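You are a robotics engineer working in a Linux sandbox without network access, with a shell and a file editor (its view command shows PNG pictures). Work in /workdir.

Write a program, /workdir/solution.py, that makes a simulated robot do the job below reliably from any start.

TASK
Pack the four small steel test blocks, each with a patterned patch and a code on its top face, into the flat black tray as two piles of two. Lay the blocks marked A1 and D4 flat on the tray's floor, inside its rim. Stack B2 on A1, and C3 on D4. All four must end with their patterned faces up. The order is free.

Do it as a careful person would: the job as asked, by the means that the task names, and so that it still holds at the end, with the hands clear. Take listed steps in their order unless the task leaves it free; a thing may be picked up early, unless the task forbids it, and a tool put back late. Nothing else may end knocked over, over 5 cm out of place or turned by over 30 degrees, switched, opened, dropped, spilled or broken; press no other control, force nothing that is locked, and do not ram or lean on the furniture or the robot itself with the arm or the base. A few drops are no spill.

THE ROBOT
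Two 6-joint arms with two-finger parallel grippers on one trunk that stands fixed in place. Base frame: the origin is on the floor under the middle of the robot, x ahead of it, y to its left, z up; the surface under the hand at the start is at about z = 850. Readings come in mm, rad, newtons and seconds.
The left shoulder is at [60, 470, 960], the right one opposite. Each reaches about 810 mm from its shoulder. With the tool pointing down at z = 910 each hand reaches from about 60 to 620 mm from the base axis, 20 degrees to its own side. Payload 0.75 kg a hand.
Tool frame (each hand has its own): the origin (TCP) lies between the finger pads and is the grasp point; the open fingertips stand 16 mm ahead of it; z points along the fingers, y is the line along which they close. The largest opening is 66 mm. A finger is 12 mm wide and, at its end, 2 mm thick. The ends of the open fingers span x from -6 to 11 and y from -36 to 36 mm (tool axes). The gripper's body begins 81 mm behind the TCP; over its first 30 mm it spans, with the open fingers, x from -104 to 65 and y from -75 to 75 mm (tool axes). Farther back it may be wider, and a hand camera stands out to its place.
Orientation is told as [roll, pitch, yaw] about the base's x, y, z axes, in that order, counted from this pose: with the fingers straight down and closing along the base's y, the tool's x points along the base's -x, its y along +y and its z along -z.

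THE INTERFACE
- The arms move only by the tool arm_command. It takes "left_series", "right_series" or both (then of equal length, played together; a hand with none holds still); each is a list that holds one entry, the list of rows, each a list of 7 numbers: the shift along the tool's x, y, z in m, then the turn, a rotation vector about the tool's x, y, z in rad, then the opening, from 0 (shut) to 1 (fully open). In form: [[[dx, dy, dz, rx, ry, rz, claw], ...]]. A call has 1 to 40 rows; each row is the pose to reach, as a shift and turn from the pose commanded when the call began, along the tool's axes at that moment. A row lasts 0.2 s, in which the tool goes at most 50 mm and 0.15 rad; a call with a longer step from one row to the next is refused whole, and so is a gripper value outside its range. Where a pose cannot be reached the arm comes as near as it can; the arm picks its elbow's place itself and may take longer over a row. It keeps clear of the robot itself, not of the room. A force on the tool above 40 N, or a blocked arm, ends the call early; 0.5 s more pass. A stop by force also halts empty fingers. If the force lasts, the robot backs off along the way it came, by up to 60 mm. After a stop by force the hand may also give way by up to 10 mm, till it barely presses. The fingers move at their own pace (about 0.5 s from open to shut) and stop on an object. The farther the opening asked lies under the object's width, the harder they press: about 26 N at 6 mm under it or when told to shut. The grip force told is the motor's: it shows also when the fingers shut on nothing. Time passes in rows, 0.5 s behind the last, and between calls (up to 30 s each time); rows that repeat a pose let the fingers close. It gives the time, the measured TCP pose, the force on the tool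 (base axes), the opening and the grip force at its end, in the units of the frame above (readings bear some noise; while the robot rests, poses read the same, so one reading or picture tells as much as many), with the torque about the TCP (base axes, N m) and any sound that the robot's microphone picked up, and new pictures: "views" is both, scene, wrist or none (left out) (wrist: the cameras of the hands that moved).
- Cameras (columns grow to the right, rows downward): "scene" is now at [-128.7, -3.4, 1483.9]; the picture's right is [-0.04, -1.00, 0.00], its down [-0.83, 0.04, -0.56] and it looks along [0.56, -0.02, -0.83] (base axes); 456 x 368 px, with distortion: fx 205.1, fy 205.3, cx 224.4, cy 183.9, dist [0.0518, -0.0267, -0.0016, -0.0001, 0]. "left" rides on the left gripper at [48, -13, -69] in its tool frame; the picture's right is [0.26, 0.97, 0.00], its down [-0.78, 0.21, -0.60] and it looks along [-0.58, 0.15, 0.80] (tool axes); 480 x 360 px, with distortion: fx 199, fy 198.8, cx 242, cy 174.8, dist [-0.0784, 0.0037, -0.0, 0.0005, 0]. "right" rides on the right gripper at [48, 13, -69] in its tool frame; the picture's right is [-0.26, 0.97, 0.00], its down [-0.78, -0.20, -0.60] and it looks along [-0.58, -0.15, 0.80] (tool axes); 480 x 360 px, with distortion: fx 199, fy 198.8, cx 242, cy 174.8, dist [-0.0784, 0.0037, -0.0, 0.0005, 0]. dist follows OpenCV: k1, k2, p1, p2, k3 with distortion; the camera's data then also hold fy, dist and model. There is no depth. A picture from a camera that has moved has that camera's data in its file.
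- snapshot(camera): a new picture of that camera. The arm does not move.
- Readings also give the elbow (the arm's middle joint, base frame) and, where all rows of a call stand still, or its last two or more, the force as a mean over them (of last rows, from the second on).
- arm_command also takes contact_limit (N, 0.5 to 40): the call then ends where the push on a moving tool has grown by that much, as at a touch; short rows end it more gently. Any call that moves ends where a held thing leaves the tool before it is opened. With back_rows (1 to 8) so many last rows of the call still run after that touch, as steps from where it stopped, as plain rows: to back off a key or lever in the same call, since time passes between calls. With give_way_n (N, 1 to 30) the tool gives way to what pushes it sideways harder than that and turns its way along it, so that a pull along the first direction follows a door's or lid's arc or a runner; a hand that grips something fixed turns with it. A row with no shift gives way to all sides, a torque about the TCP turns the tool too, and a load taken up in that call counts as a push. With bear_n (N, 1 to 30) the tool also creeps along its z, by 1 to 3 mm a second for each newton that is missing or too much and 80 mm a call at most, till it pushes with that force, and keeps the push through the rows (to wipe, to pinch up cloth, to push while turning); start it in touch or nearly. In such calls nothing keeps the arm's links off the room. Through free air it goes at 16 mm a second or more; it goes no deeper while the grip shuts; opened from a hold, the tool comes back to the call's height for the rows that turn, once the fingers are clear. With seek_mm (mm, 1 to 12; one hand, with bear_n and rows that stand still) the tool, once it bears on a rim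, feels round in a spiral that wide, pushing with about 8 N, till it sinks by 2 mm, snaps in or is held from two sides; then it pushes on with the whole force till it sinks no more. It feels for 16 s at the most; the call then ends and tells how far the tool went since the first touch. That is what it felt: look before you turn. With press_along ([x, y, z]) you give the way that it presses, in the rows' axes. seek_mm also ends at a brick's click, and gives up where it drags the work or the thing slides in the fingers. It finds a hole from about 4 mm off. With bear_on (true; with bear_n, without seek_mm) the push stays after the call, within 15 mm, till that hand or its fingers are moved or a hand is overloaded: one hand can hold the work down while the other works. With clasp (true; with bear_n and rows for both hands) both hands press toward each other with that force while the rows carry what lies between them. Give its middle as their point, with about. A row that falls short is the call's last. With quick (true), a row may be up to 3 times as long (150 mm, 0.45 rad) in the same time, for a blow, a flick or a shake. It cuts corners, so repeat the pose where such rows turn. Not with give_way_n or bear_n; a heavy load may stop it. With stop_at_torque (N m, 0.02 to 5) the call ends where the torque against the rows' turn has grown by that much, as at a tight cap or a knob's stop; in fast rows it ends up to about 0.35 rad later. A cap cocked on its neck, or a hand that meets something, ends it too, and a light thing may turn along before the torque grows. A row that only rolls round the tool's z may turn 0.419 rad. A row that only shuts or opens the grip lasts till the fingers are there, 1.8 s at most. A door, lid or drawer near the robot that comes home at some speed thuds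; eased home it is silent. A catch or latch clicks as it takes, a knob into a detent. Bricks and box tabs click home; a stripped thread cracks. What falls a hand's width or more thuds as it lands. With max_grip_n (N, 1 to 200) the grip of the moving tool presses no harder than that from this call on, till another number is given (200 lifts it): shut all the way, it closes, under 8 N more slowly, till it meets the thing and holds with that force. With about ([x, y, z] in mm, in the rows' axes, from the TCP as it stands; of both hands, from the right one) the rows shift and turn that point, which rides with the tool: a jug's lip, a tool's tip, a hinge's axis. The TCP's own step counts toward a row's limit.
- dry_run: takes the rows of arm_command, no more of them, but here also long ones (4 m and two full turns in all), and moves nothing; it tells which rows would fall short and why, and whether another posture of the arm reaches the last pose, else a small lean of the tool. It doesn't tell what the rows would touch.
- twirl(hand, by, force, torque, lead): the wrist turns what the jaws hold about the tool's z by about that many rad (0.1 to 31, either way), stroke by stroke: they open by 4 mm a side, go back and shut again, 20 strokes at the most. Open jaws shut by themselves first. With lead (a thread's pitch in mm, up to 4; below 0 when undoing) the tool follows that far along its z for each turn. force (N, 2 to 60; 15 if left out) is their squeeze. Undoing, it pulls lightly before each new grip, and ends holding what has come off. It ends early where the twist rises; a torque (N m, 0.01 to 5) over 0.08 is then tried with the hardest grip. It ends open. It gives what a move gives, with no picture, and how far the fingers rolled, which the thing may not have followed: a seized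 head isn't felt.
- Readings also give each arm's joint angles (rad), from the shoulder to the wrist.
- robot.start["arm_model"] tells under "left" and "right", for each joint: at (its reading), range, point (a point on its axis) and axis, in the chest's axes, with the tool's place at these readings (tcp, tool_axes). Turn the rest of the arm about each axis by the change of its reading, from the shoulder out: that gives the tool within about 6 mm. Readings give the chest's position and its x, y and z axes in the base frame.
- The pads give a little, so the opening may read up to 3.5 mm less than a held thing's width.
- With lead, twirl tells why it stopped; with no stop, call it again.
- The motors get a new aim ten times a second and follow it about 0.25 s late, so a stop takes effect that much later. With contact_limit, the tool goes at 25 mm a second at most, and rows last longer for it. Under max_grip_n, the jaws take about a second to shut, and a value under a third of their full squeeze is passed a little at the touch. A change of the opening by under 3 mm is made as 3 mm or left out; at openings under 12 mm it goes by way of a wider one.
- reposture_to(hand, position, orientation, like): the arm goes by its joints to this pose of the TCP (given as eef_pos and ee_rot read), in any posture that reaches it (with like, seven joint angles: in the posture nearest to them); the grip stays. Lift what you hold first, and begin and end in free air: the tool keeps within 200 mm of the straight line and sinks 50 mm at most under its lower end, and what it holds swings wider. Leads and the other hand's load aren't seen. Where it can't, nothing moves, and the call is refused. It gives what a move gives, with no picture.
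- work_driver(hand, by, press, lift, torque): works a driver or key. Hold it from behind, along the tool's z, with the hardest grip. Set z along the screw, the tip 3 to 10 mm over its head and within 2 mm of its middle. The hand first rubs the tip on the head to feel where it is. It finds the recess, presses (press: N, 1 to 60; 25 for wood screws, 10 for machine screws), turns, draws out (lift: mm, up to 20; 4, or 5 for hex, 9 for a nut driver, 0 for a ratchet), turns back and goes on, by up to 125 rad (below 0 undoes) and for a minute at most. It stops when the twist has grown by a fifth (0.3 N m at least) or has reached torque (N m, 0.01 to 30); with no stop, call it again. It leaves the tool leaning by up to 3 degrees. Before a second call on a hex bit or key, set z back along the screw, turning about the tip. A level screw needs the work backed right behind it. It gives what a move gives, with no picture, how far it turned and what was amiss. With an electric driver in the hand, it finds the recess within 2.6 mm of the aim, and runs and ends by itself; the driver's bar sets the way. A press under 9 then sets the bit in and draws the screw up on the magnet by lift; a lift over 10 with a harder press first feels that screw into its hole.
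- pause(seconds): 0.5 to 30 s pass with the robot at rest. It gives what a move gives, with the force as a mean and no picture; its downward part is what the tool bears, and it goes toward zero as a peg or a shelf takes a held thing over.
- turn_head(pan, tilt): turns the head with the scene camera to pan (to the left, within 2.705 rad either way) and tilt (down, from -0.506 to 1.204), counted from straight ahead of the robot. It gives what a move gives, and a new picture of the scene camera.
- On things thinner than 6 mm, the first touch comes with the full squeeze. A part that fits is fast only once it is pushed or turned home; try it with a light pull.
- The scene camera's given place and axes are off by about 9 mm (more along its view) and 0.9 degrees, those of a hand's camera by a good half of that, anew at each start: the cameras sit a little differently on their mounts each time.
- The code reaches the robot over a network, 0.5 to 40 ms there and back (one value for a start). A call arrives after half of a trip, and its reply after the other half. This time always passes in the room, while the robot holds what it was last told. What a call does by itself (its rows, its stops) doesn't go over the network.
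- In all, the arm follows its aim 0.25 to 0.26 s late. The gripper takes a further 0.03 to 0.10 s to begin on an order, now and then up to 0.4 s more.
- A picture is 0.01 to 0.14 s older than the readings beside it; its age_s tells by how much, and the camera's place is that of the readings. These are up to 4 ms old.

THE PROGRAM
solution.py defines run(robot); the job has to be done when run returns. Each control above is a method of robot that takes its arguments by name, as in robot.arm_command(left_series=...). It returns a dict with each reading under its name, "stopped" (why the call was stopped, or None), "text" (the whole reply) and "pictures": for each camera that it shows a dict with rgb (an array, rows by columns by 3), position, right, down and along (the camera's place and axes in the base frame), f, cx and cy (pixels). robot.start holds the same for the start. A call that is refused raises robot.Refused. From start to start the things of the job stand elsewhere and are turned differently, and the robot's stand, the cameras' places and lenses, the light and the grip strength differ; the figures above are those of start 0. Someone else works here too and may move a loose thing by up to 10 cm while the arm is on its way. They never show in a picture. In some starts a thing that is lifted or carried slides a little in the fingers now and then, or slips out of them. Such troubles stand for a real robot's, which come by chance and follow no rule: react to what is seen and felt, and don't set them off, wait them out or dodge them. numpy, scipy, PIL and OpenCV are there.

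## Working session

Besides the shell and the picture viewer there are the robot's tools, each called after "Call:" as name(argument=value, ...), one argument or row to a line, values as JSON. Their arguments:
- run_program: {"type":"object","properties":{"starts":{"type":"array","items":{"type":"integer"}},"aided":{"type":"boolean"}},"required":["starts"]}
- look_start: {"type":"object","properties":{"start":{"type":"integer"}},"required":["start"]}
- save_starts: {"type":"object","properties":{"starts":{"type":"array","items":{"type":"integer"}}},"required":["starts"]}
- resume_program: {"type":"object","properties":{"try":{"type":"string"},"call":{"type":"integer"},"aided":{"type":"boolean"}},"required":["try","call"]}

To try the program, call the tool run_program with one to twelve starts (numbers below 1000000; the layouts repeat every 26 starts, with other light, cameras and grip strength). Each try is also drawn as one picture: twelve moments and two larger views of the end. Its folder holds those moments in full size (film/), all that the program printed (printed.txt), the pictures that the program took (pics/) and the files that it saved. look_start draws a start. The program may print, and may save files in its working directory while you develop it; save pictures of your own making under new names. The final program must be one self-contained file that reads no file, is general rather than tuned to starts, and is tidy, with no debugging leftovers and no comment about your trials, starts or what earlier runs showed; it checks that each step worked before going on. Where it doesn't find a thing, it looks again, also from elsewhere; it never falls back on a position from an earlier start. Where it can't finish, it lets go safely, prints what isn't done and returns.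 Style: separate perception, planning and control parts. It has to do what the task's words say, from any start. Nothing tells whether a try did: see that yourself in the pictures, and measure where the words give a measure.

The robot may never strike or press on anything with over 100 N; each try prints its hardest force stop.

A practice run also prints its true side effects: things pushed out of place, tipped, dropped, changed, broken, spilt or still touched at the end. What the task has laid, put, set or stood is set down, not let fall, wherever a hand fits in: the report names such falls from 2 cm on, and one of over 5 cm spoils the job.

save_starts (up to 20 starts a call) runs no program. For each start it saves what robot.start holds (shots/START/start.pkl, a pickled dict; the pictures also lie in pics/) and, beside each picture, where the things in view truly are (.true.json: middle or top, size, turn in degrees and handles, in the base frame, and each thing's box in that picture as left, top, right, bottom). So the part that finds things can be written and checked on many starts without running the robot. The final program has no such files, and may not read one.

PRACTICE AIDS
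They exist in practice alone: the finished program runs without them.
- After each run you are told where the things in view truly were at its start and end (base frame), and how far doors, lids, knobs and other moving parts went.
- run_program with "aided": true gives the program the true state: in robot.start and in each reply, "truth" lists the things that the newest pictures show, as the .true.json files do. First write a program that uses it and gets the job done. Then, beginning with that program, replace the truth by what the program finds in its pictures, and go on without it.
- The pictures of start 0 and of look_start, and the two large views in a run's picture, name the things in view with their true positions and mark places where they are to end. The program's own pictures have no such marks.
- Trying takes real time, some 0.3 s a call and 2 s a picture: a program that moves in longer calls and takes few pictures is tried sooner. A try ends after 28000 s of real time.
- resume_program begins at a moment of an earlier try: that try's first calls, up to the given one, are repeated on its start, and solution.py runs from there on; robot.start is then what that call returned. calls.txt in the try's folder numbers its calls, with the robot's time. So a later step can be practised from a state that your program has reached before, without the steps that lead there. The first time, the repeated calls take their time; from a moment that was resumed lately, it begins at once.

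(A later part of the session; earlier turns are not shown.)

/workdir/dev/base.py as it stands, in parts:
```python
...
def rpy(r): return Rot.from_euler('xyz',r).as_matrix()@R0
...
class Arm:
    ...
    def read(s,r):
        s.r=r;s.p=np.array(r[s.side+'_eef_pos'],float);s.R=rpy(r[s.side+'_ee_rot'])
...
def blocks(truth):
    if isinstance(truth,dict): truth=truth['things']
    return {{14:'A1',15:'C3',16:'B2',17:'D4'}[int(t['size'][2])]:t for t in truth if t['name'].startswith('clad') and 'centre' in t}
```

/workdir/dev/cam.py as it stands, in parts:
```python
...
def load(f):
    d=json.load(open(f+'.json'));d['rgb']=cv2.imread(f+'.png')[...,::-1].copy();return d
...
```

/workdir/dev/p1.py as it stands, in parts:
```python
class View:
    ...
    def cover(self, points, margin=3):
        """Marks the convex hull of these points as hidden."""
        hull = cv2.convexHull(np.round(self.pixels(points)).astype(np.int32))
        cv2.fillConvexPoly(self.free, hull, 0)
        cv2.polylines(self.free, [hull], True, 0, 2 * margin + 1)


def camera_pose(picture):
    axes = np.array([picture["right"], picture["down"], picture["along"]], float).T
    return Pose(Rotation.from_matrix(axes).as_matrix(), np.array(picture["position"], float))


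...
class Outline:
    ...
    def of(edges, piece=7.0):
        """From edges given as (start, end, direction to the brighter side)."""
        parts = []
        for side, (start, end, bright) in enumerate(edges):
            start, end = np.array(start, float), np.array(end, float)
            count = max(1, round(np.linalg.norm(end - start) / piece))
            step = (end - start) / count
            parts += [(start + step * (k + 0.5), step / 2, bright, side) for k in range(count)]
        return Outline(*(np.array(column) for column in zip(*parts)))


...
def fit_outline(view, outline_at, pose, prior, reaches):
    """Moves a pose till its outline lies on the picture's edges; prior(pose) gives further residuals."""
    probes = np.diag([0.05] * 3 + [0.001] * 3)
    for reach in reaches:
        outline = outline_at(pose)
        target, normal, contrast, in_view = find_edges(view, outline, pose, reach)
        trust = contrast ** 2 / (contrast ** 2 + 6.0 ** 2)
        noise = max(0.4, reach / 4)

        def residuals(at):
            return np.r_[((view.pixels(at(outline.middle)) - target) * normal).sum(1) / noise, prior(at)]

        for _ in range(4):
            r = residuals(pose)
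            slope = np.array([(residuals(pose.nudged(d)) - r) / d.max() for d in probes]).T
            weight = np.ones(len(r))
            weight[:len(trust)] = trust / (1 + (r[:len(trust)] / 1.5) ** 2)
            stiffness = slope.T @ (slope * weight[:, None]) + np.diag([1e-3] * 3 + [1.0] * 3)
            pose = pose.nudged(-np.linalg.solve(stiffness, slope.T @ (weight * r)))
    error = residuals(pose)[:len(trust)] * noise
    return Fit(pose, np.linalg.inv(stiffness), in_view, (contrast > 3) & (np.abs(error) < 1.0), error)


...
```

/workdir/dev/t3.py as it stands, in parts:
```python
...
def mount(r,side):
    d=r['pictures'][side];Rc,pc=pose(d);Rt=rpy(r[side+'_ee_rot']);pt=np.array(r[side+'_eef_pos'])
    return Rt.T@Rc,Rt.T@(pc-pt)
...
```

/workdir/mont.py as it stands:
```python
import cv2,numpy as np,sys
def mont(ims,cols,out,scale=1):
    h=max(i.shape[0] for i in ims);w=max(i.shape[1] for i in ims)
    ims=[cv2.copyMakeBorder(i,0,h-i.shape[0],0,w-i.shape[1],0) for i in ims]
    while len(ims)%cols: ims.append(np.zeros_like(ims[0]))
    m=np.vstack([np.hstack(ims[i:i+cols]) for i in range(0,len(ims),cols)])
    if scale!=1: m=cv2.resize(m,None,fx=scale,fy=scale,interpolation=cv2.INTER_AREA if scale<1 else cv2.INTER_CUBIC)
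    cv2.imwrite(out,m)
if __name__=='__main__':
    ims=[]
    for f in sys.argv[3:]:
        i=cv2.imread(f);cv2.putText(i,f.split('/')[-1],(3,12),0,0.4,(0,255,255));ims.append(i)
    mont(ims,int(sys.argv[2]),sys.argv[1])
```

View /workdir/view/a.png

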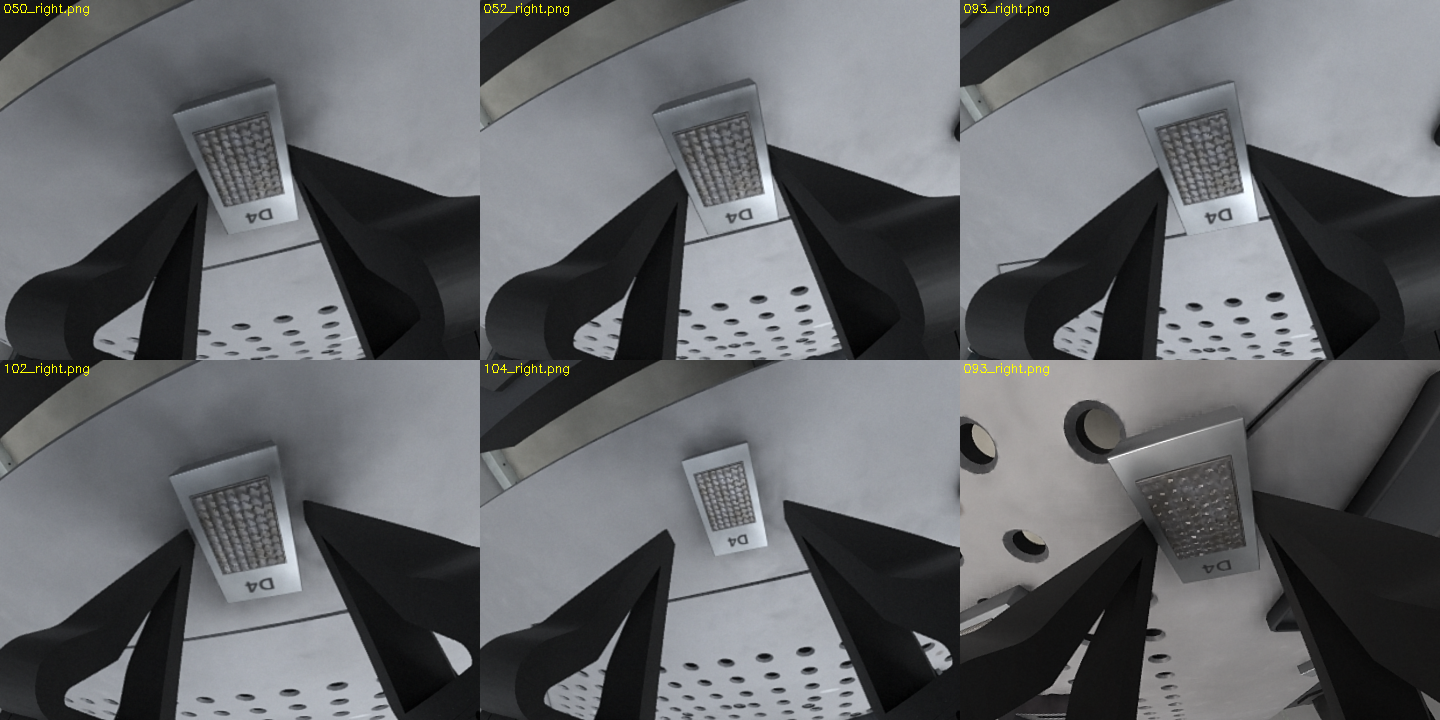

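```bash
cd /workdir; cat > src/00_head.py <<'E'
"""Packs four coded steel blocks into a tray: A1 and D4 on its floor, B2 on A1 and C3 on D4.

Lengths are in mm and angles in rad. After the geometry come three parts: perception (pictures to
poses), planning (poses to grips and places) and control (moves, checks and the job itself).
"""
from dataclasses import dataclass, field, replace
from itertools import product

import cv2
import numpy as np
from scipy import fft
from scipy.spatial.transform import Rotation

BASES = ("A1", "D4")
STACKED_ON = {"B2": "A1", "C3": "D4"}

TABLE_Z = 850.0
# A block's frame lies in the middle of its top face, with x toward the code.
BLOCK_HALF = np.array([35.0, 20.0])
THICKNESS = {"A1": 14.0, "B2": 16.0, "C3": 15.0, "D4": 17.0, None: 15.5}
PATCH_RISE = 1.5
# The tray's frame lies on the table under its middle, with x along it.
TRAY_HALF = np.array([90.0, 50.0])
TRAY_INSIDE = np.array([85.0, 45.0])
TRAY_HEIGHT = 14.0
TRAY_FLOOR = 3.0
# The end of a finger, in the tool frame.
TIP_X = (-1.9, 8.6)
TIP_Z = 16.4
FULL_OPENING = 66.0


# ---------------------------------------------------------------------------------- geometry

UP = np.array([0.0, 0.0, 1.0])
FINGERS_DOWN = np.diag([-1.0, 1.0, -1.0])


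def unit(v):
    return v / np.linalg.norm(v, axis=-1, keepdims=True)


def turn(vector):
    """The rotation matrix of a rotation vector."""
    return cv2.Rodrigues(np.asarray(vector, float))[0]


def turn_vector(matrix):
    return Rotation.from_matrix(matrix).as_rotvec()


def turn_between(a, b):
    """The smallest rotation that takes the unit vector a to b."""
    axis = np.cross(a, b)
    size = np.linalg.norm(axis)
    return turn(axis / max(size, 1e-9) * np.arctan2(size, a @ b))


def wrap(angle, period=2 * np.pi):
    return (angle + period / 2) % period - period / 2


def heading(vector):
    return np.arctan2(vector[1], vector[0])


def apart(a, b):
    """The level distance between two points."""
    return float(np.hypot(a[0] - b[0], a[1] - b[1]))


@dataclass
class Pose:
    """A frame: the columns of R are its axes, p is its origin."""
    R: np.ndarray
    p: np.ndarray

    @staticmethod
    def flat(x=0.0, y=0.0, z=0.0, yaw=0.0):
        return Pose(turn(UP * yaw), np.array([x, y, z], float))

    def __matmul__(self, other):
        return Pose(self.R @ other.R, self.R @ other.p + self.p)

    def __call__(self, points):
        return np.asarray(points, float) @ self.R.T + self.p

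    def inv(self):
        return Pose(self.R.T, -self.R.T @ self.p)

    def shifted(self, shift):
        return Pose(self.R, self.p + shift)

    def nudged(self, step):
        """Shifted by step[:3] and turned about its origin by step[3:], both along the parent's axes."""
        return Pose(turn(step[3:]) @ self.R, self.p + step[:3])

    def step_to(self, other):
        return np.r_[other.p - self.p, turn_vector(other.R @ self.R.T)]

    def levelled(self):
        return Pose.flat(*self.p, self.yaw)

    @property
    def yaw(self):
        return heading(self.R[:, 0])

    @property
    def tilt(self):
        return np.arccos(np.clip(abs(self.R[2, 2]), 0, 1))


def face_height(code):
    """From a block's underside to the face that bears its code."""
    return THICKNESS[code] - PATCH_RISE


def block_corners(code):
    return np.array(list(product((-35.0, 35.0), (-20.0, 20.0), (-face_height(code), 0.0))))


E
cat > src/10_perception.py <<'E'
# -------------------------------------------------------------------------------- perception

class View:
    """A picture, the pose of its camera and the pixels that the hand leaves free."""

    def __init__(self, picture, pose):
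        self.lens = picture
        self.gray = cv2.GaussianBlur(picture["rgb"].astype(np.float32).mean(axis=2), (0, 0), 0.7)
        self.pose = pose
        self.free = np.ones(self.gray.shape, np.uint8)

    def pixels(self, points):
        """Projects points; those that the lens cannot show come to lie far outside the picture."""
        local = (points - self.pose.p) @ self.pose.R
        depth = np.maximum(local[..., 2], 1e-3)
        x, y = np.clip(local[..., 0] / depth, -20, 20), np.clip(local[..., 1] / depth, -20, 20)
        k1, k2, p1, p2, k3 = self.lens.get("dist", np.zeros(5))
        r2 = np.minimum(x * x + y * y, 3.0)
        gain = 1 + r2 * (k1 + r2 * (k2 + r2 * k3))
        u = x * gain + 2 * p1 * x * y + p2 * (r2 + 2 * x * x)
        v = y * gain + 2 * p2 * x * y + p1 * (r2 + 2 * y * y)
        focal = np.array([self.lens["f"], self.lens.get("fy", self.lens["f"])])
        return np.stack([u, v], -1) * focal + [self.lens["cx"], self.lens["cy"]]

    def sample(self, pixels):
        """The grey values at these pixels, and which of them are in free view."""
        grid = pixels.reshape(len(pixels), -1, 2).astype(np.float32)
        values = cv2.remap(self.gray, grid, None, cv2.INTER_LINEAR, borderMode=cv2.BORDER_REPLICATE)
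        seen = cv2.remap(self.free, grid, None, cv2.INTER_NEAREST)
        return values.reshape(pixels.shape[:-1]), seen.reshape(pixels.shape[:-1]) > 0

    def plane(self, frame, xs, ys):
        """Samples the frame's x-y plane: rows follow ys, columns xs."""
        x, y = np.meshgrid(xs, ys)
        return self.sample(self.pixels(frame(np.stack([x, y, 0 * x], -1))))

    def cover(self, points, margin=2):
        """Marks the convex hull of these points as hidden."""
        hull = cv2.convexHull(np.round(self.pixels(points)).astype(np.int32))
        cv2.fillConvexPoly(self.free, hull, 0)
        cv2.polylines(self.free, [hull], True, 0, 2 * margin + 1)

    def cover_fingers(self, tool, opening):
        for side, part in product((1, -1), FINGER_PARTS):
            self.cover(tool((part + [0, opening / 2, 0]) * [1, side, 1]))


def camera_pose(picture):
    axes = np.array([picture["right"], picture["down"], picture["along"]], float).T
    return Pose(Rotation.from_matrix(axes).as_matrix(), np.array(picture["position"], float))


@dataclass
class Outline:
    """Short pieces of straight edges. `bright` points to the brighter side; `either` lets it be the darker."""
    middle: np.ndarray
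    half: np.ndarray
    bright: np.ndarray
    edge: np.ndarray
    either: np.ndarray

    @staticmethod
    def of(edges, piece):
        """From edges given as (start, end, direction to the brighter side)."""
        pieces = []
        for number, (start, end, bright) in enumerate(np.array(edges, float)):
            count = max(1, round(np.linalg.norm(end - start) / piece))
            step = (end - start) / count
            pieces += [(start + step * (k + 0.5), step / 2, bright, number, False) for k in range(count)]
        return Outline(*(np.array(column) for column in zip(*pieces)))

    def spots(self):
        return self.middle[:, None] + np.linspace(-0.8, 0.8, 5)[:, None] * self.half[:, None]

    def eye_on_bright_side(self, view, pose):
        return ((pose.inv()(view.pose.p) - self.middle) * self.bright).sum(1) > 0


def rectangle(x0, x1, y0, y1, outward, gap):
    """A rectangle's edges, `gap` short of its corners; brighter outside if outward is 1, inside if -1."""
    ends = [((x, y0 + gap, 0), (x, y1 - gap, 0), (s * outward, 0, 0)) for x, s in ((x0, -1), (x1, 1))]
    return ends + [((x0 + gap, y, 0), (x1 - gap, y, 0), (0, s * outward, 0)) for y, s in ((y0, -1), (y1, 1))]


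BLOCK_OUTLINE = Outline.of(rectangle(-35, 35, -20, 20, -1, 1.5) + rectangle(-26.3, 14.1, -15.3, 15.3, 1, 1.5), 7)
TRAY_OUTLINE = Outline.of(rectangle(-90, 90, -50, 50, 1, 10), 10)
# Two convex parts of a finger as its camera sees them, with y counted outward from the pad.
FINGER_PARTS = (
    np.array([[TIP_X[1], 0, TIP_Z], [TIP_X[0], 0, TIP_Z], [-28, 6, -60], [19.5, 26.5, -40], [18, 3, -30]]),
    np.array([[-28, 6, -60], [15, 26, -22], [22, 12, -32], [24, 3, -45], [24, 40, -42], [0, 60, -60]], float),
)


def block_silhouette(view, pose):
    """The patch stands proud of the face; where a block's side is out of sight, anything may lie behind it."""
    on_patch = BLOCK_OUTLINE.edge >= 4
    facing = BLOCK_OUTLINE.eye_on_bright_side(view, pose)
    rise = on_patch * np.where(facing, 0.5, 1.3)
    return replace(BLOCK_OUTLINE, middle=BLOCK_OUTLINE.middle + rise[:, None] * UP, either=facing & ~on_patch)


def tray_silhouette(view, pose):
    """The tray's outline is its foot where a wall faces the camera, else the top of its rim."""
    rise = np.where(TRAY_OUTLINE.eye_on_bright_side(view, pose), 3.0, 13.3)
    return replace(TRAY_OUTLINE, middle=TRAY_OUTLINE.middle + rise[:, None] * UP)


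def finger_outline(opening):
    edges = []
    for side in (1, -1):
        near, far, back, inner = (np.array([x, side * (opening / 2 + 0.3 + y), z]) for x, y, z in (
            (TIP_X[1], 0, TIP_Z), (TIP_X[0], 0, TIP_Z), (15.9, 17.6, -22), (-17.8, 4.2, -30)))
        for start, end, bright in ((near, back, (1, 0, 0.3)), (far, inner, (0, -side, 0))):
            edges.append((start + 0.06 * (end - start), end, bright))
        edges.append((0.8 * near + 0.2 * far, 0.2 * near + 0.8 * far, (0, -side, 0)))
    return Outline.of(edges, 4)


def edge_normals(view, outline, pose):
    """Where an outline's pieces lie in the picture, and their normals toward the brighter side."""
    middle, spots = view.pixels(pose(outline.middle)), view.pixels(pose(outline.spots()))
    tangent = unit(spots[:, -1] - spots[:, 0] + 1e-9)
    normal = np.stack([tangent[:, 1], -tangent[:, 0]], 1)
    normal *= np.sign(((view.pixels(pose(outline.middle + outline.bright)) - middle) * normal).sum(1))[:, None]
    return middle, spots, normal


def find_edges(view, outline, pose, reach):
    """For each piece the best edge within `reach` pixels: its place, normal, contrast, and if it is in view."""
    middle, spots, normal = edge_normals(view, outline, pose)
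    offsets = np.arange(-reach - 1.5, reach + 1.51, 0.5)
    values, seen = view.sample(spots[:, :, None] + offsets[:, None] * normal[:, None, None])
    profile, seen = values.mean(1), seen.all(1)
    rise = np.where(seen[:, 4:] & seen[:, :-4], profile[:, 4:] - profile[:, :-4], np.nan)
    if reach <= 3:
        rise = np.where(outline.either[:, None] & (rise < 0), -0.4 * rise, rise)
    before, peak, after = rise[:, :-2], rise[:, 1:-1], rise[:, 2:]
    offsets = offsets[3:-3]
    merit = np.sqrt(np.where((peak >= before) & (peak > after) & (peak > 0), peak, 0))
    rows, best = np.arange(len(merit)), (merit * np.exp(-0.5 * (offsets / reach) ** 2)).argmax(1)
    found = merit[rows, best] > 0
    a, b, c = (np.where(found, part[rows, best], fill) for part, fill in ((before, 0), (peak, 1), (after, 0)))
    shift = offsets[best] + 0.25 * (a - c) / (a - 2 * b + c)
    in_view = np.isfinite(peak[:, len(offsets) // 2])
    return middle + shift[:, None] * normal, normal, np.where(found, b, 0), in_view


@dataclass
class Fit:
    """A pose with, for each piece of its outline, whether it is in view and whether an edge lies there."""
    pose: Pose
    spread: np.ndarray
    in_view: np.ndarray
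    matched: np.ndarray
    code: str = None
    legibility: float = 0.0

    @property
    def agreement(self):
        return self.matched.sum() / max(1, self.in_view.sum())

    @property
    def merit(self):
        return self.matched.sum() - 0.5 * (self.in_view & ~self.matched).sum()


def fit_outline(view, outline_at, pose, prior, reaches, least_contrast=3.0):
    """Moves a pose till its outline lies on the picture's edges; prior(pose) gives further residuals."""
    probes = np.diag([0.05] * 3 + [0.001] * 3)
    for reach in reaches:
        outline = outline_at(view, pose)
        target, normal, contrast, in_view = find_edges(view, outline, pose, reach)
        trust = contrast ** 2 / (contrast ** 2 + (2 * least_contrast) ** 2)
        noise = max(0.4, reach / 4)

        def residuals(at):
            return np.r_[((view.pixels(at(outline.middle)) - target) * normal).sum(1) / noise, prior(at)]

        r = residuals(pose)
        slope = np.array([(residuals(pose.nudged(probe)) - r) / probe.max() for probe in probes]).T
        for _ in range(5):
            weight = np.ones(len(r))
            weight[:len(trust)] = trust / (1 + (r[:len(trust)] / 1.5) ** 2)
            stiffness = slope.T @ (slope * weight[:, None]) + np.diag([1e-3] * 3 + [1.0] * 3)
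            pose = pose.nudged(-np.linalg.solve(stiffness, slope.T @ (weight * r)))
            r = residuals(pose)
    matched = in_view & (contrast > least_contrast) & (np.abs(r[:len(trust)]) * noise < 0.8)
    return Fit(pose, np.sqrt(np.diag(np.linalg.inv(stiffness))), in_view, matched)


def resting_prior(view, guess, tilt_doubt, height_doubt):
    """Holds a thing near the tilt and the height of a guess, as far as the camera's pose can be trusted."""
    def drop(pose):
        return pose.R[:, 2] @ (view.pose.p - pose.p)

    def prior(pose):
        return np.r_[pose.R[:, 2] @ guess.R[:, :2] / tilt_doubt, (drop(pose) - drop(guess)) / height_doubt]
    return prior


def match_outline(view, outline, height, centre, span, cell, period, count):
    """Searches a square of a level plane for an outline; gives the best poses, each at another place."""
    xs, ys = (np.arange(c - span, c + span, cell) for c in centre[:2])
    image, seen = view.plane(Pose.flat(z=height), xs, ys)
    image = np.log(cv2.GaussianBlur(image, (0, 0), 0.7) + 15)
    slope = cv2.Sobel(image, cv2.CV_32F, 1, 0, scale=1 / 8) + 1j * cv2.Sobel(image, cv2.CV_32F, 0, 1, scale=1 / 8)
    slope *= cv2.erode(seen.astype(np.uint8), np.ones((3, 3), np.uint8)) / (np.abs(slope) + 0.025)
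    spots = (outline.spots()[..., :2] @ [1, 1j]).ravel() / cell
    bright = np.repeat(outline.bright[:, :2] @ [1, 1j], 5) / len(spots)
    radius = int(np.abs(spots).max() * 1.15) + 2
    size = fft.next_fast_len(len(xs) + radius)
    spectrum = fft.fft2(slope.astype(np.complex64), (size, size))
    trials = list(product((0.9, 1.0, 1.1), np.arange(0, period - 0.01, np.radians(7.5))))
    best, choice = np.full(image.shape, -1.0, np.float32), np.zeros(image.shape, int)
    for number, (scale, yaw) in enumerate(trials):
        placed = np.round(spots * scale * np.exp(1j * yaw))
        kernel = np.zeros((size, size), np.complex64)
        np.add.at(kernel, (placed.imag.astype(int), placed.real.astype(int)), bright * np.exp(1j * yaw))
        score = fft.ifft2(spectrum * fft.fft2(kernel).conj()).real[:len(ys), :len(xs)]
        choice[score > best] = number
        best = np.maximum(best, score)
    poses = []
    while len(poses) < count and best.max() > 0.18:
        row, column = np.unravel_index(best.argmax(), best.shape)
        scale, yaw = trials[choice[row, column]]
        place = view.pose.p + (np.array([xs[column], ys[row], height]) - view.pose.p) / scale
        poses.append(Pose.flat(*place, yaw))
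        cv2.circle(best, (int(column), int(row)), radius // 2, -1.0, -1)
    return poses


def calibrate_mount(picture, mount, opening):
    """Finds the camera's true pose in the tool frame from the outline of the open fingers, or None."""
    view, outline, tool = View(picture, mount), finger_outline(opening), Pose.flat()
    shifts = np.array(list(product(np.arange(-18.0, 18.1, 2.0), repeat=3)))
    normal = edge_normals(view, outline, tool)[2]
    pixels = view.pixels(outline.middle + shifts[:, None])
    outside, inside = (np.log(view.sample(pixels + way * normal)[0] + 8) for way in (4, -4))
    shift = shifts[np.clip(outside - inside, -1, 1).mean(1).argmax()]

    def prior(pose):
        moved = mount.step_to(pose.inv() @ mount)
        return np.r_[moved[:3] / 6, moved[3:] / 0.006]

    fit = fit_outline(view, lambda *_: outline, tool.shifted(shift), prior, (6, 4, 3, 2, 2), 8.0)
    return fit.pose.inv() @ mount if fit.agreement > 0.75 else None


# The strokes of the codes, in mm from the middle of the lettering.
STROKES = {
    "A1": [[(-6.4, -3.5), (-3.6, 3.5), (-0.8, -3.5)], [(-5.5, -1.5), (-1.7, -1.5)],
           [(2.2, 2.1), (4.2, 3.5), (4.2, -3.5)], [(2.2, -3.5), (6.0, -3.5)]],
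    "B2": [[(-6.0, 0.1), (-2.6, 0.1), (-1.2, -0.9), (-1.2, -2.5), (-2.6, -3.5), (-6.0, -3.5), (-6.0, 3.5),
            (-2.9, 3.5), (-1.6, 2.6), (-1.6, 1.2), (-2.6, 0.1)],
           [(1.9, 2.3), (2.9, 3.5), (4.8, 3.5), (5.7, 2.3), (5.3, 0.8), (1.9, -2.7), (1.9, -3.5), (6.0, -3.5)]],
    "C3": [[(-0.9, 2.2), (-2.2, 3.5), (-4.5, 3.5), (-6.1, 1.6), (-6.1, -1.6), (-4.5, -3.5), (-2.2, -3.5), (-0.8, -2.1)],
           [(2.2, 2.4), (3.2, 3.5), (5.0, 3.5), (5.9, 2.0), (4.9, 0.2), (3.8, 0.1), (4.9, 0.0), (6.1, -1.7),
            (5.2, -3.5), (3.0, -3.5), (2.0, -2.3)]],
    "D4": [[(-6.1, -3.5), (-6.1, 3.5), (-3.0, 3.5), (-1.1, 1.6), (-1.1, -1.6), (-3.0, -3.5), (-6.1, -3.5)],
           [(5.0, -3.7), (5.0, 3.5), (4.6, 3.5), (1.4, -1.8), (6.2, -1.8)]],
}
LETTERING = Pose.flat(x=25.3, yaw=-np.pi / 2)
CODE_CELL = 0.25
CODE_XS, CODE_YS = np.arange(-10, 10.1, CODE_CELL), np.arange(-6.5, 6.6, CODE_CELL)


def draw_code(strokes):
    image = np.full((len(CODE_YS), len(CODE_XS)), 255, np.uint8)
    lines = [np.round((np.array(s) - [CODE_XS[0], CODE_YS[0]]) / CODE_CELL * 16).astype(np.int32) for s in strokes]
    cv2.polylines(image, lines, False, 0, 5, cv2.LINE_AA, 4)
    return image.astype(np.float32)


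CODE_IMAGES = {code: draw_code(strokes) for code, strokes in STROKES.items()}


def read_code(view, pose):
    """The code on a block (None where it is not clearly legible) and how well its lettering matches."""
    frame = pose @ LETTERING
    image, seen = view.plane(frame, CODE_XS, CODE_YS)
    if not seen.all():
        return None, 0.0
    origin, right, up = view.pixels(frame([[0, 0, 0], [1, 0, 0], [0, 1, 0]]))
    cells_per_pixel = np.linalg.norm(np.linalg.pinv(np.stack([right - origin, up - origin], 1)), axis=1) / CODE_CELL
    if cells_per_pixel.max() * CODE_CELL > 3.0:
        return None, 0.0

    def detail(picture):
        return picture - cv2.GaussianBlur(picture, (0, 0), 12)

    image, scores = detail(image), {}
    for (code, drawn), blur in product(CODE_IMAGES.items(), (0.9, 1.3, 1.9)):
        wide, high = blur * cells_per_pixel
        pattern = detail(cv2.GaussianBlur(drawn, (0, 0), wide, sigmaY=high))[3:-3, 3:-3]
        scores[code] = max(scores.get(code, -1), cv2.matchTemplate(image, pattern, cv2.TM_CCOEFF_NORMED).max())
    second, best = sorted(scores, key=scores.get)[-2:]
    clear = scores[best] > 0.75 and 1 - scores[second] > 1.6 * (1 - scores[best]) + 0.04
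    return (best if clear else None), float(scores[best])


def is_block(fit):
    on_patch = BLOCK_OUTLINE.edge >= 4
    patch_found = fit.matched[on_patch].sum() >= 0.5 * fit.in_view[on_patch].sum() > 3
    return fit.in_view.mean() >= 0.55 and patch_found and fit.agreement >= (0.55 if fit.code else 0.75)


def fit_block(view, guess, tilt_doubt=0.05, reaches=(5, 3, 2, 2)):
    """Fits a block near a guess and reads its code; None where none lies there."""
    fit = fit_outline(view, block_silhouette, guess, resting_prior(view, guess, tilt_doubt, 15.0), reaches)
    if fit.agreement < 0.5:
        return None
    fit.code, fit.legibility = read_code(view, fit.pose)
    return fit if is_block(fit) else None


def best_fit(fits):
    return max(filter(None, fits), key=lambda fit: fit.merit + 20 * fit.legibility, default=None)


def find_blocks(view, centre, span, tilted=False):
    """All blocks that show in a square of the table, lying level or, if asked for, also leaning."""
    height = TABLE_Z + face_height(None) + 4
    cell = float(np.clip((view.pose.p[2] - height) / 80, 2.0, 3.0))
    leans = [(0, 0)] + ([(0.28, 0), (-0.28, 0), (0, 0.22), (0, -0.22)] if tilted else [])
    found = []
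    for pose in match_outline(view, BLOCK_OUTLINE, height, centre, span, cell, 2 * np.pi, 8):
        guesses = [pose @ Pose(turn([*lean, 0]) @ turn(UP * yaw), np.zeros(3)) for lean in leans for yaw in (0, np.pi)]
        fit = best_fit(fit_block(view, guess, 0.15 if tilted else 0.06) for guess in guesses)
        if fit and all(apart(fit.pose.p, other.pose.p) > 20 for other in found):
            found.append(fit)
    return found


def fit_held_block(view, tool, held):
    """The pose in the tool frame of the block between the fingers, which may have slid or swung; or None."""
    def prior(pose):
        local = tool.inv() @ pose
        return np.r_[local.p[1] / 1.0, local.R[1, 0] / 0.02, local.R[1, 2] / 0.06]

    def attempt(forward, down, swing):
        guess = tool @ held.nudged(np.array([forward, 0, down, 0, swing, 0]))
        fit = fit_outline(view, block_silhouette, guess, prior, (8, 5, 3, 2, 2))
        return fit if fit.in_view.mean() > 0.5 and fit.agreement > 0.6 else None

    fit = attempt(0, 0, 0)
    if not fit or fit.agreement < 0.8:
        fit = best_fit([fit] + [attempt(*slide) for slide in product((-12, -6, 0, 6, 12), (0, 6), (-0.4, -0.2, 0, 0.2, 0.4))])
    return fit and tool.inv() @ fit.pose


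def fit_tray(view, guess, reaches=(10, 6, 4, 2, 2), tilt_doubt=0.03, height_doubt=5.0):
    """Fits the tray near a guess; None unless enough of its outline shows, with a dark floor within."""
    prior = resting_prior(view, guess, tilt_doubt, height_doubt)
    fit = fit_outline(view, tray_silhouette, guess, prior, reaches, 6.0)
    per_edge = np.bincount(TRAY_OUTLINE.edge[fit.matched], minlength=4)
    if fit.agreement < 0.7 or per_edge[:2].max() < 3 or per_edge[2:].max() < 5:
        return None
    outline = tray_silhouette(view, fit.pose)
    inside, outside = (view.sample(view.pixels(fit.pose(outline.middle + way * outline.bright))[fit.matched, None])[0]
                       for way in (-5, 8))
    return fit if np.median(inside / (outside + 1)) < 0.7 else None


def find_tray(view, centre, span):
    guesses = match_outline(view, TRAY_OUTLINE, TABLE_Z + 10, centre, span, 4.0, np.pi, 4)
    fits = (fit_tray(view, Pose.flat(*pose.p[:2], TABLE_Z, pose.yaw), (12, 8, 5, 3, 2, 2), 0.05, 10.0) for pose in guesses)
    return best_fit(fit for fit in fits if fit and fit.in_view.mean() > 0.4)


def is_bare(view, place):
    """False where the picture shows anything but plain table on and around a block's place."""
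    image, seen = view.plane(Pose.flat(*place.p[:2], TABLE_Z, place.yaw), np.arange(-44, 45, 2.0), np.arange(-38, 39, 2.0))
    image = np.log(image + 15)
    rough = np.abs(image - cv2.GaussianBlur(image, (0, 0), 4)) > 0.15
    seen = cv2.erode(seen.astype(np.uint8), np.ones((15, 15), np.uint8)) > 0
    return (rough & seen).sum() <= 0.12 * seen.sum()


E
cat > dev/t10.py <<'E'
import sys,glob,pickle,time;sys.path.insert(0,'dev');sys.path.insert(0,'.')
exec(open('src/00_head.py').read());exec(open('src/10_perception.py').read())
from base import rpy,blocks
from mont import mont
np.set_printoptions(precision=1,suppress=True,linewidth=170)
M=pickle.load(open('dev/mounts.pkl','rb'));errs=[];ims=[];t0=time.time();n=0;stat=[]
for s in range(26):
    st=pickle.load(open(f'shots/{s}/start.pkl','rb'))
    for side in('left','right'):
        tool=Pose(rpy(st[side+'_ee_rot']),np.array(st[side+'_eef_pos']));pic=st['pictures'][side]
        m=calibrate_mount(pic,tool.inv()@camera_pose(pic),st[side+'_width'])
        if m is None: print('no cal',s,side);m=Pose(*M[s,side])
        errs.append(m.step_to(Pose(*M[s,side])))
        v=View(pic,tool@m);v.cover_fingers(tool,st[side+'_width'])
        import json
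        tr=blocks(json.load(open(f'shots/{s}/pics/000_scene.true.json')));tr.update(blocks(json.load(open(f'shots/{s}/pics/000_{side}.true.json'))))
        F=find_blocks(v,v.pose.p+[180,0,0],280);T=find_tray(v,v.pose.p+[100,0,0],330)
        for f in F:
            k=min(tr,key=lambda k:apart(tr[k]['centre'],f.pose.p));d=apart(tr[k]['centre'],f.pose.p)
            stat.append((s,side[0],k,f.code,round(f.legibility,2),round(f.agreement,2),round(d),round(np.linalg.norm(f.pose.p-v.pose.p)),round(np.degrees(wrap(f.pose.yaw+np.pi-np.radians(tr[k]['yaw']))))))
        seen=[k for k in tr if v.sample(v.pixels(Pose.flat(*tr[k]['centre'][:2],865,np.radians(tr[k]['yaw']))(block_corners(k)))[:,None])[1].all()]
        miss=[k for k in seen if not any(apart(tr[k]['centre'],f.pose.p)<40 for f in F)]
        if miss: print('miss',s,side,[(k,round(np.linalg.norm(tr[k]['centre']-v.pose.p))) for k in miss])
        im=pic['rgb'][...,::-1].copy();im[v.free==0,0]+=60
        for f,O in [(f,block_silhouette(v,f.pose)) for f in F]+([(T,tray_silhouette(v,T.pose))] if T else []):
            for u,mm in zip(v.pixels(f.pose(O.middle)),f.matched): cv2.circle(im,tuple(np.round(u).astype(int)),0,(0,255,0) if mm else (0,0,255),-1)
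        ims.append(im)
print(time.time()-t0,np.abs(errs).max(0)[:3],np.std(errs,0)[:3])
print(len(stat),sum(x[3]==x[2] for x in stat),'read');print([x for x in stat if x[3]!=x[2] or x[6]>30 or abs(x[8])>12])
mont(ims[0:18:2][:4]+ims[1:18:2][:5],3,'view/a.png')
E
python3 dev/t10.py
```

```text
miss 2 right [('A1', 494), ('C3', 590)]
miss 3 right [('B2', 493)]
miss 4 right [('C3', 458)]
miss 13 right [('C3', 532)]
miss 18 left [('D4', 459)]
miss 19 right [('C3', 570)]
miss 21 right [('C3', 526)]
55.09952974319458 [0.2 0.4 0.3] [0.1 0.1 0.1]
86 33 read
[(0, 'l', 'A1', None, 0.97, np.float64(1.0), 7, 312, 2), (1, 'r', 'C3', None, 0.0, np.float64(0.75), 15, 495, -1), (2, 'r', 'D4', 'D4', 0.97, np.float64(1.0), 33, 440, 3), (3, 'l', 'B2', None, 0.65, np.float64(0.83), 9, 304, 179), (3, 'r', 'C3', None, 0.93, np.float64(1.0), 7, 424, -1), (4, 'l', 'A1', None, 0.0, np.float64(1.0), 5, 282, 1), (5, 'l', 'A1', None, 0.92, np.float64(1.0), 14, 294, 2), (5, 'l', 'B2', None, 0.93, np.float64(0.96), 20, 390, 2), (6, 'r', 'D4', None, 0.97, np.float64(1.0), 33, 409, -1), (6, 'r', 'C3', None, 0.0, np.float64(1.0), 31, 482, -1), (6, 'r', 'B2', None, 0.0, np.float64(0.94), 37, 508, -2), (7, 'l', 'B2', None, 0.94, np.float64(0.98), 14, 294, 2), (7, 'r', 'C3', None, 0.92, np.float64(0.94), 11, 366, 0), (8, 'r', 'C3', None, 0.92, np.float64(0.92), 19, 402, -1), (9, 'l', 'B2', None, 0.96, np.float64(0.96), 4, 339, 1), (9, 'r', 'C3', None, 0.0, np.float64(0.9), 3, 551, 0), (9, 'r', 'A1', None, 0.94, np.float64(0.93), 8, 381, 0), (10, 'l', 'B2', None, 0.96, np.float64(0.85), 19, 434, 2), (10, 'r', 'C3', None, 0.88, np.float64(0.76), 17, 488, 4), (11, 'l', 'B2', None, 0.93, np.float64(0.92), 2, 342, -2), (11, 'r', 'C3', None, 0.0, np.float64(0.75), 13, 463, -180), (11, 'r', 'A1', None, 0.96, np.float64(0.92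), 9, 423, -1), (12, 'l', 'A1', None, 0.98, np.float64(1.0), 8, 299, -4), (12, 'r', 'C3', None, 0.86, np.float64(1.0), 5, 343, -3), (13, 'l', 'A1', None, 0.96, np.float64(1.0), 18, 311, 3), (13, 'l', 'B2', None, 0.0, np.float64(0.96), 27, 443, 4), (13, 'r', 'A1', None, 0.93, np.float64(0.85), 24, 440, 0), (14, 'l', 'B2', None, 0.97, np.float64(1.0), 4, 306, -2), (14, 'r', 'C3', None, 0.96, np.float64(0.9), 8, 449, -3), (15, 'l', 'A1', None, 0.95, np.float64(0.98), 12, 338, -1), (15, 'r', 'C3', None, 0.89, np.float64(0.92), 18, 506, 0), (16, 'r', 'C3', None, 0.92, np.float64(0.94), 10, 435, -2), (16, 'r', 'D4', None, 0.92, np.float64(0.93), 8, 395, -3), (17, 'r', 'C3', None, 0.89, np.float64(0.96), 6, 416, 0), (18, 'l', 'A1', None, 0.98, np.float64(1.0), 10, 354, -1), (18, 'l', 'B2', None, 0.93, np.float64(0.96), 11, 402, -1), (18, 'r', 'A1', None, 0.97, np.float64(1.0), 18, 386, -1), (18, 'r', 'C3', None, 0.0, np.float64(0.83), 14, 475, -1), (19, 'l', 'B2', None, 0.92, np.float64(0.88), 1, 360, 2), (19, 'r', 'D4', None, 0.97, np.float64(0.98), 4, 382, 1), (20, 'l', 'B2', None, 0.96, np.float64(0.81), 5, 446, 1), (20, 'l', 'A1', None, 0.0, np.float64(1.0), 8, 375, -1), (20, 'r', 'C3', None, 0.9, np.float64(0.94), 4, 449, 0), (21, 'l', 'B2', None, 0.97, np.float64(1.0), 14, 294, 2), (21, 'l', 'A1', None, 0.0, np.float64(1.0), 14, 270, 2), (22, 'l', 'B2', None, 0.0, np.float64(0.88), 11, 434, 1), (22, 'r', 'C3', None, 0.0, np.float64(0.77), 19, 542, 0), (23, 'l', 'A1', None, 0.98, np.float64(1.0), 12, 321, -2), (23, 'l', 'B2', None, 0.0, np.float64(0.77), 15, 423, -1), (23, 'l', 'D4', None, 0.0, np.float64(0.84), 26, 410, 1), (23, 'r', 'C3', None, 0.0, np.float64(0.98), 16, 445, 1), (25, 'l', 'B2', None, 0.9, np.float64(0.98), 8, 337, 2), (25, 'r', 'C3', None, 0.95, np.float64(0.76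), 3, 423, -2), (25, 'r', 'A1', None, 0.0, np.float64(0.82), 11, 381, -3)]
```

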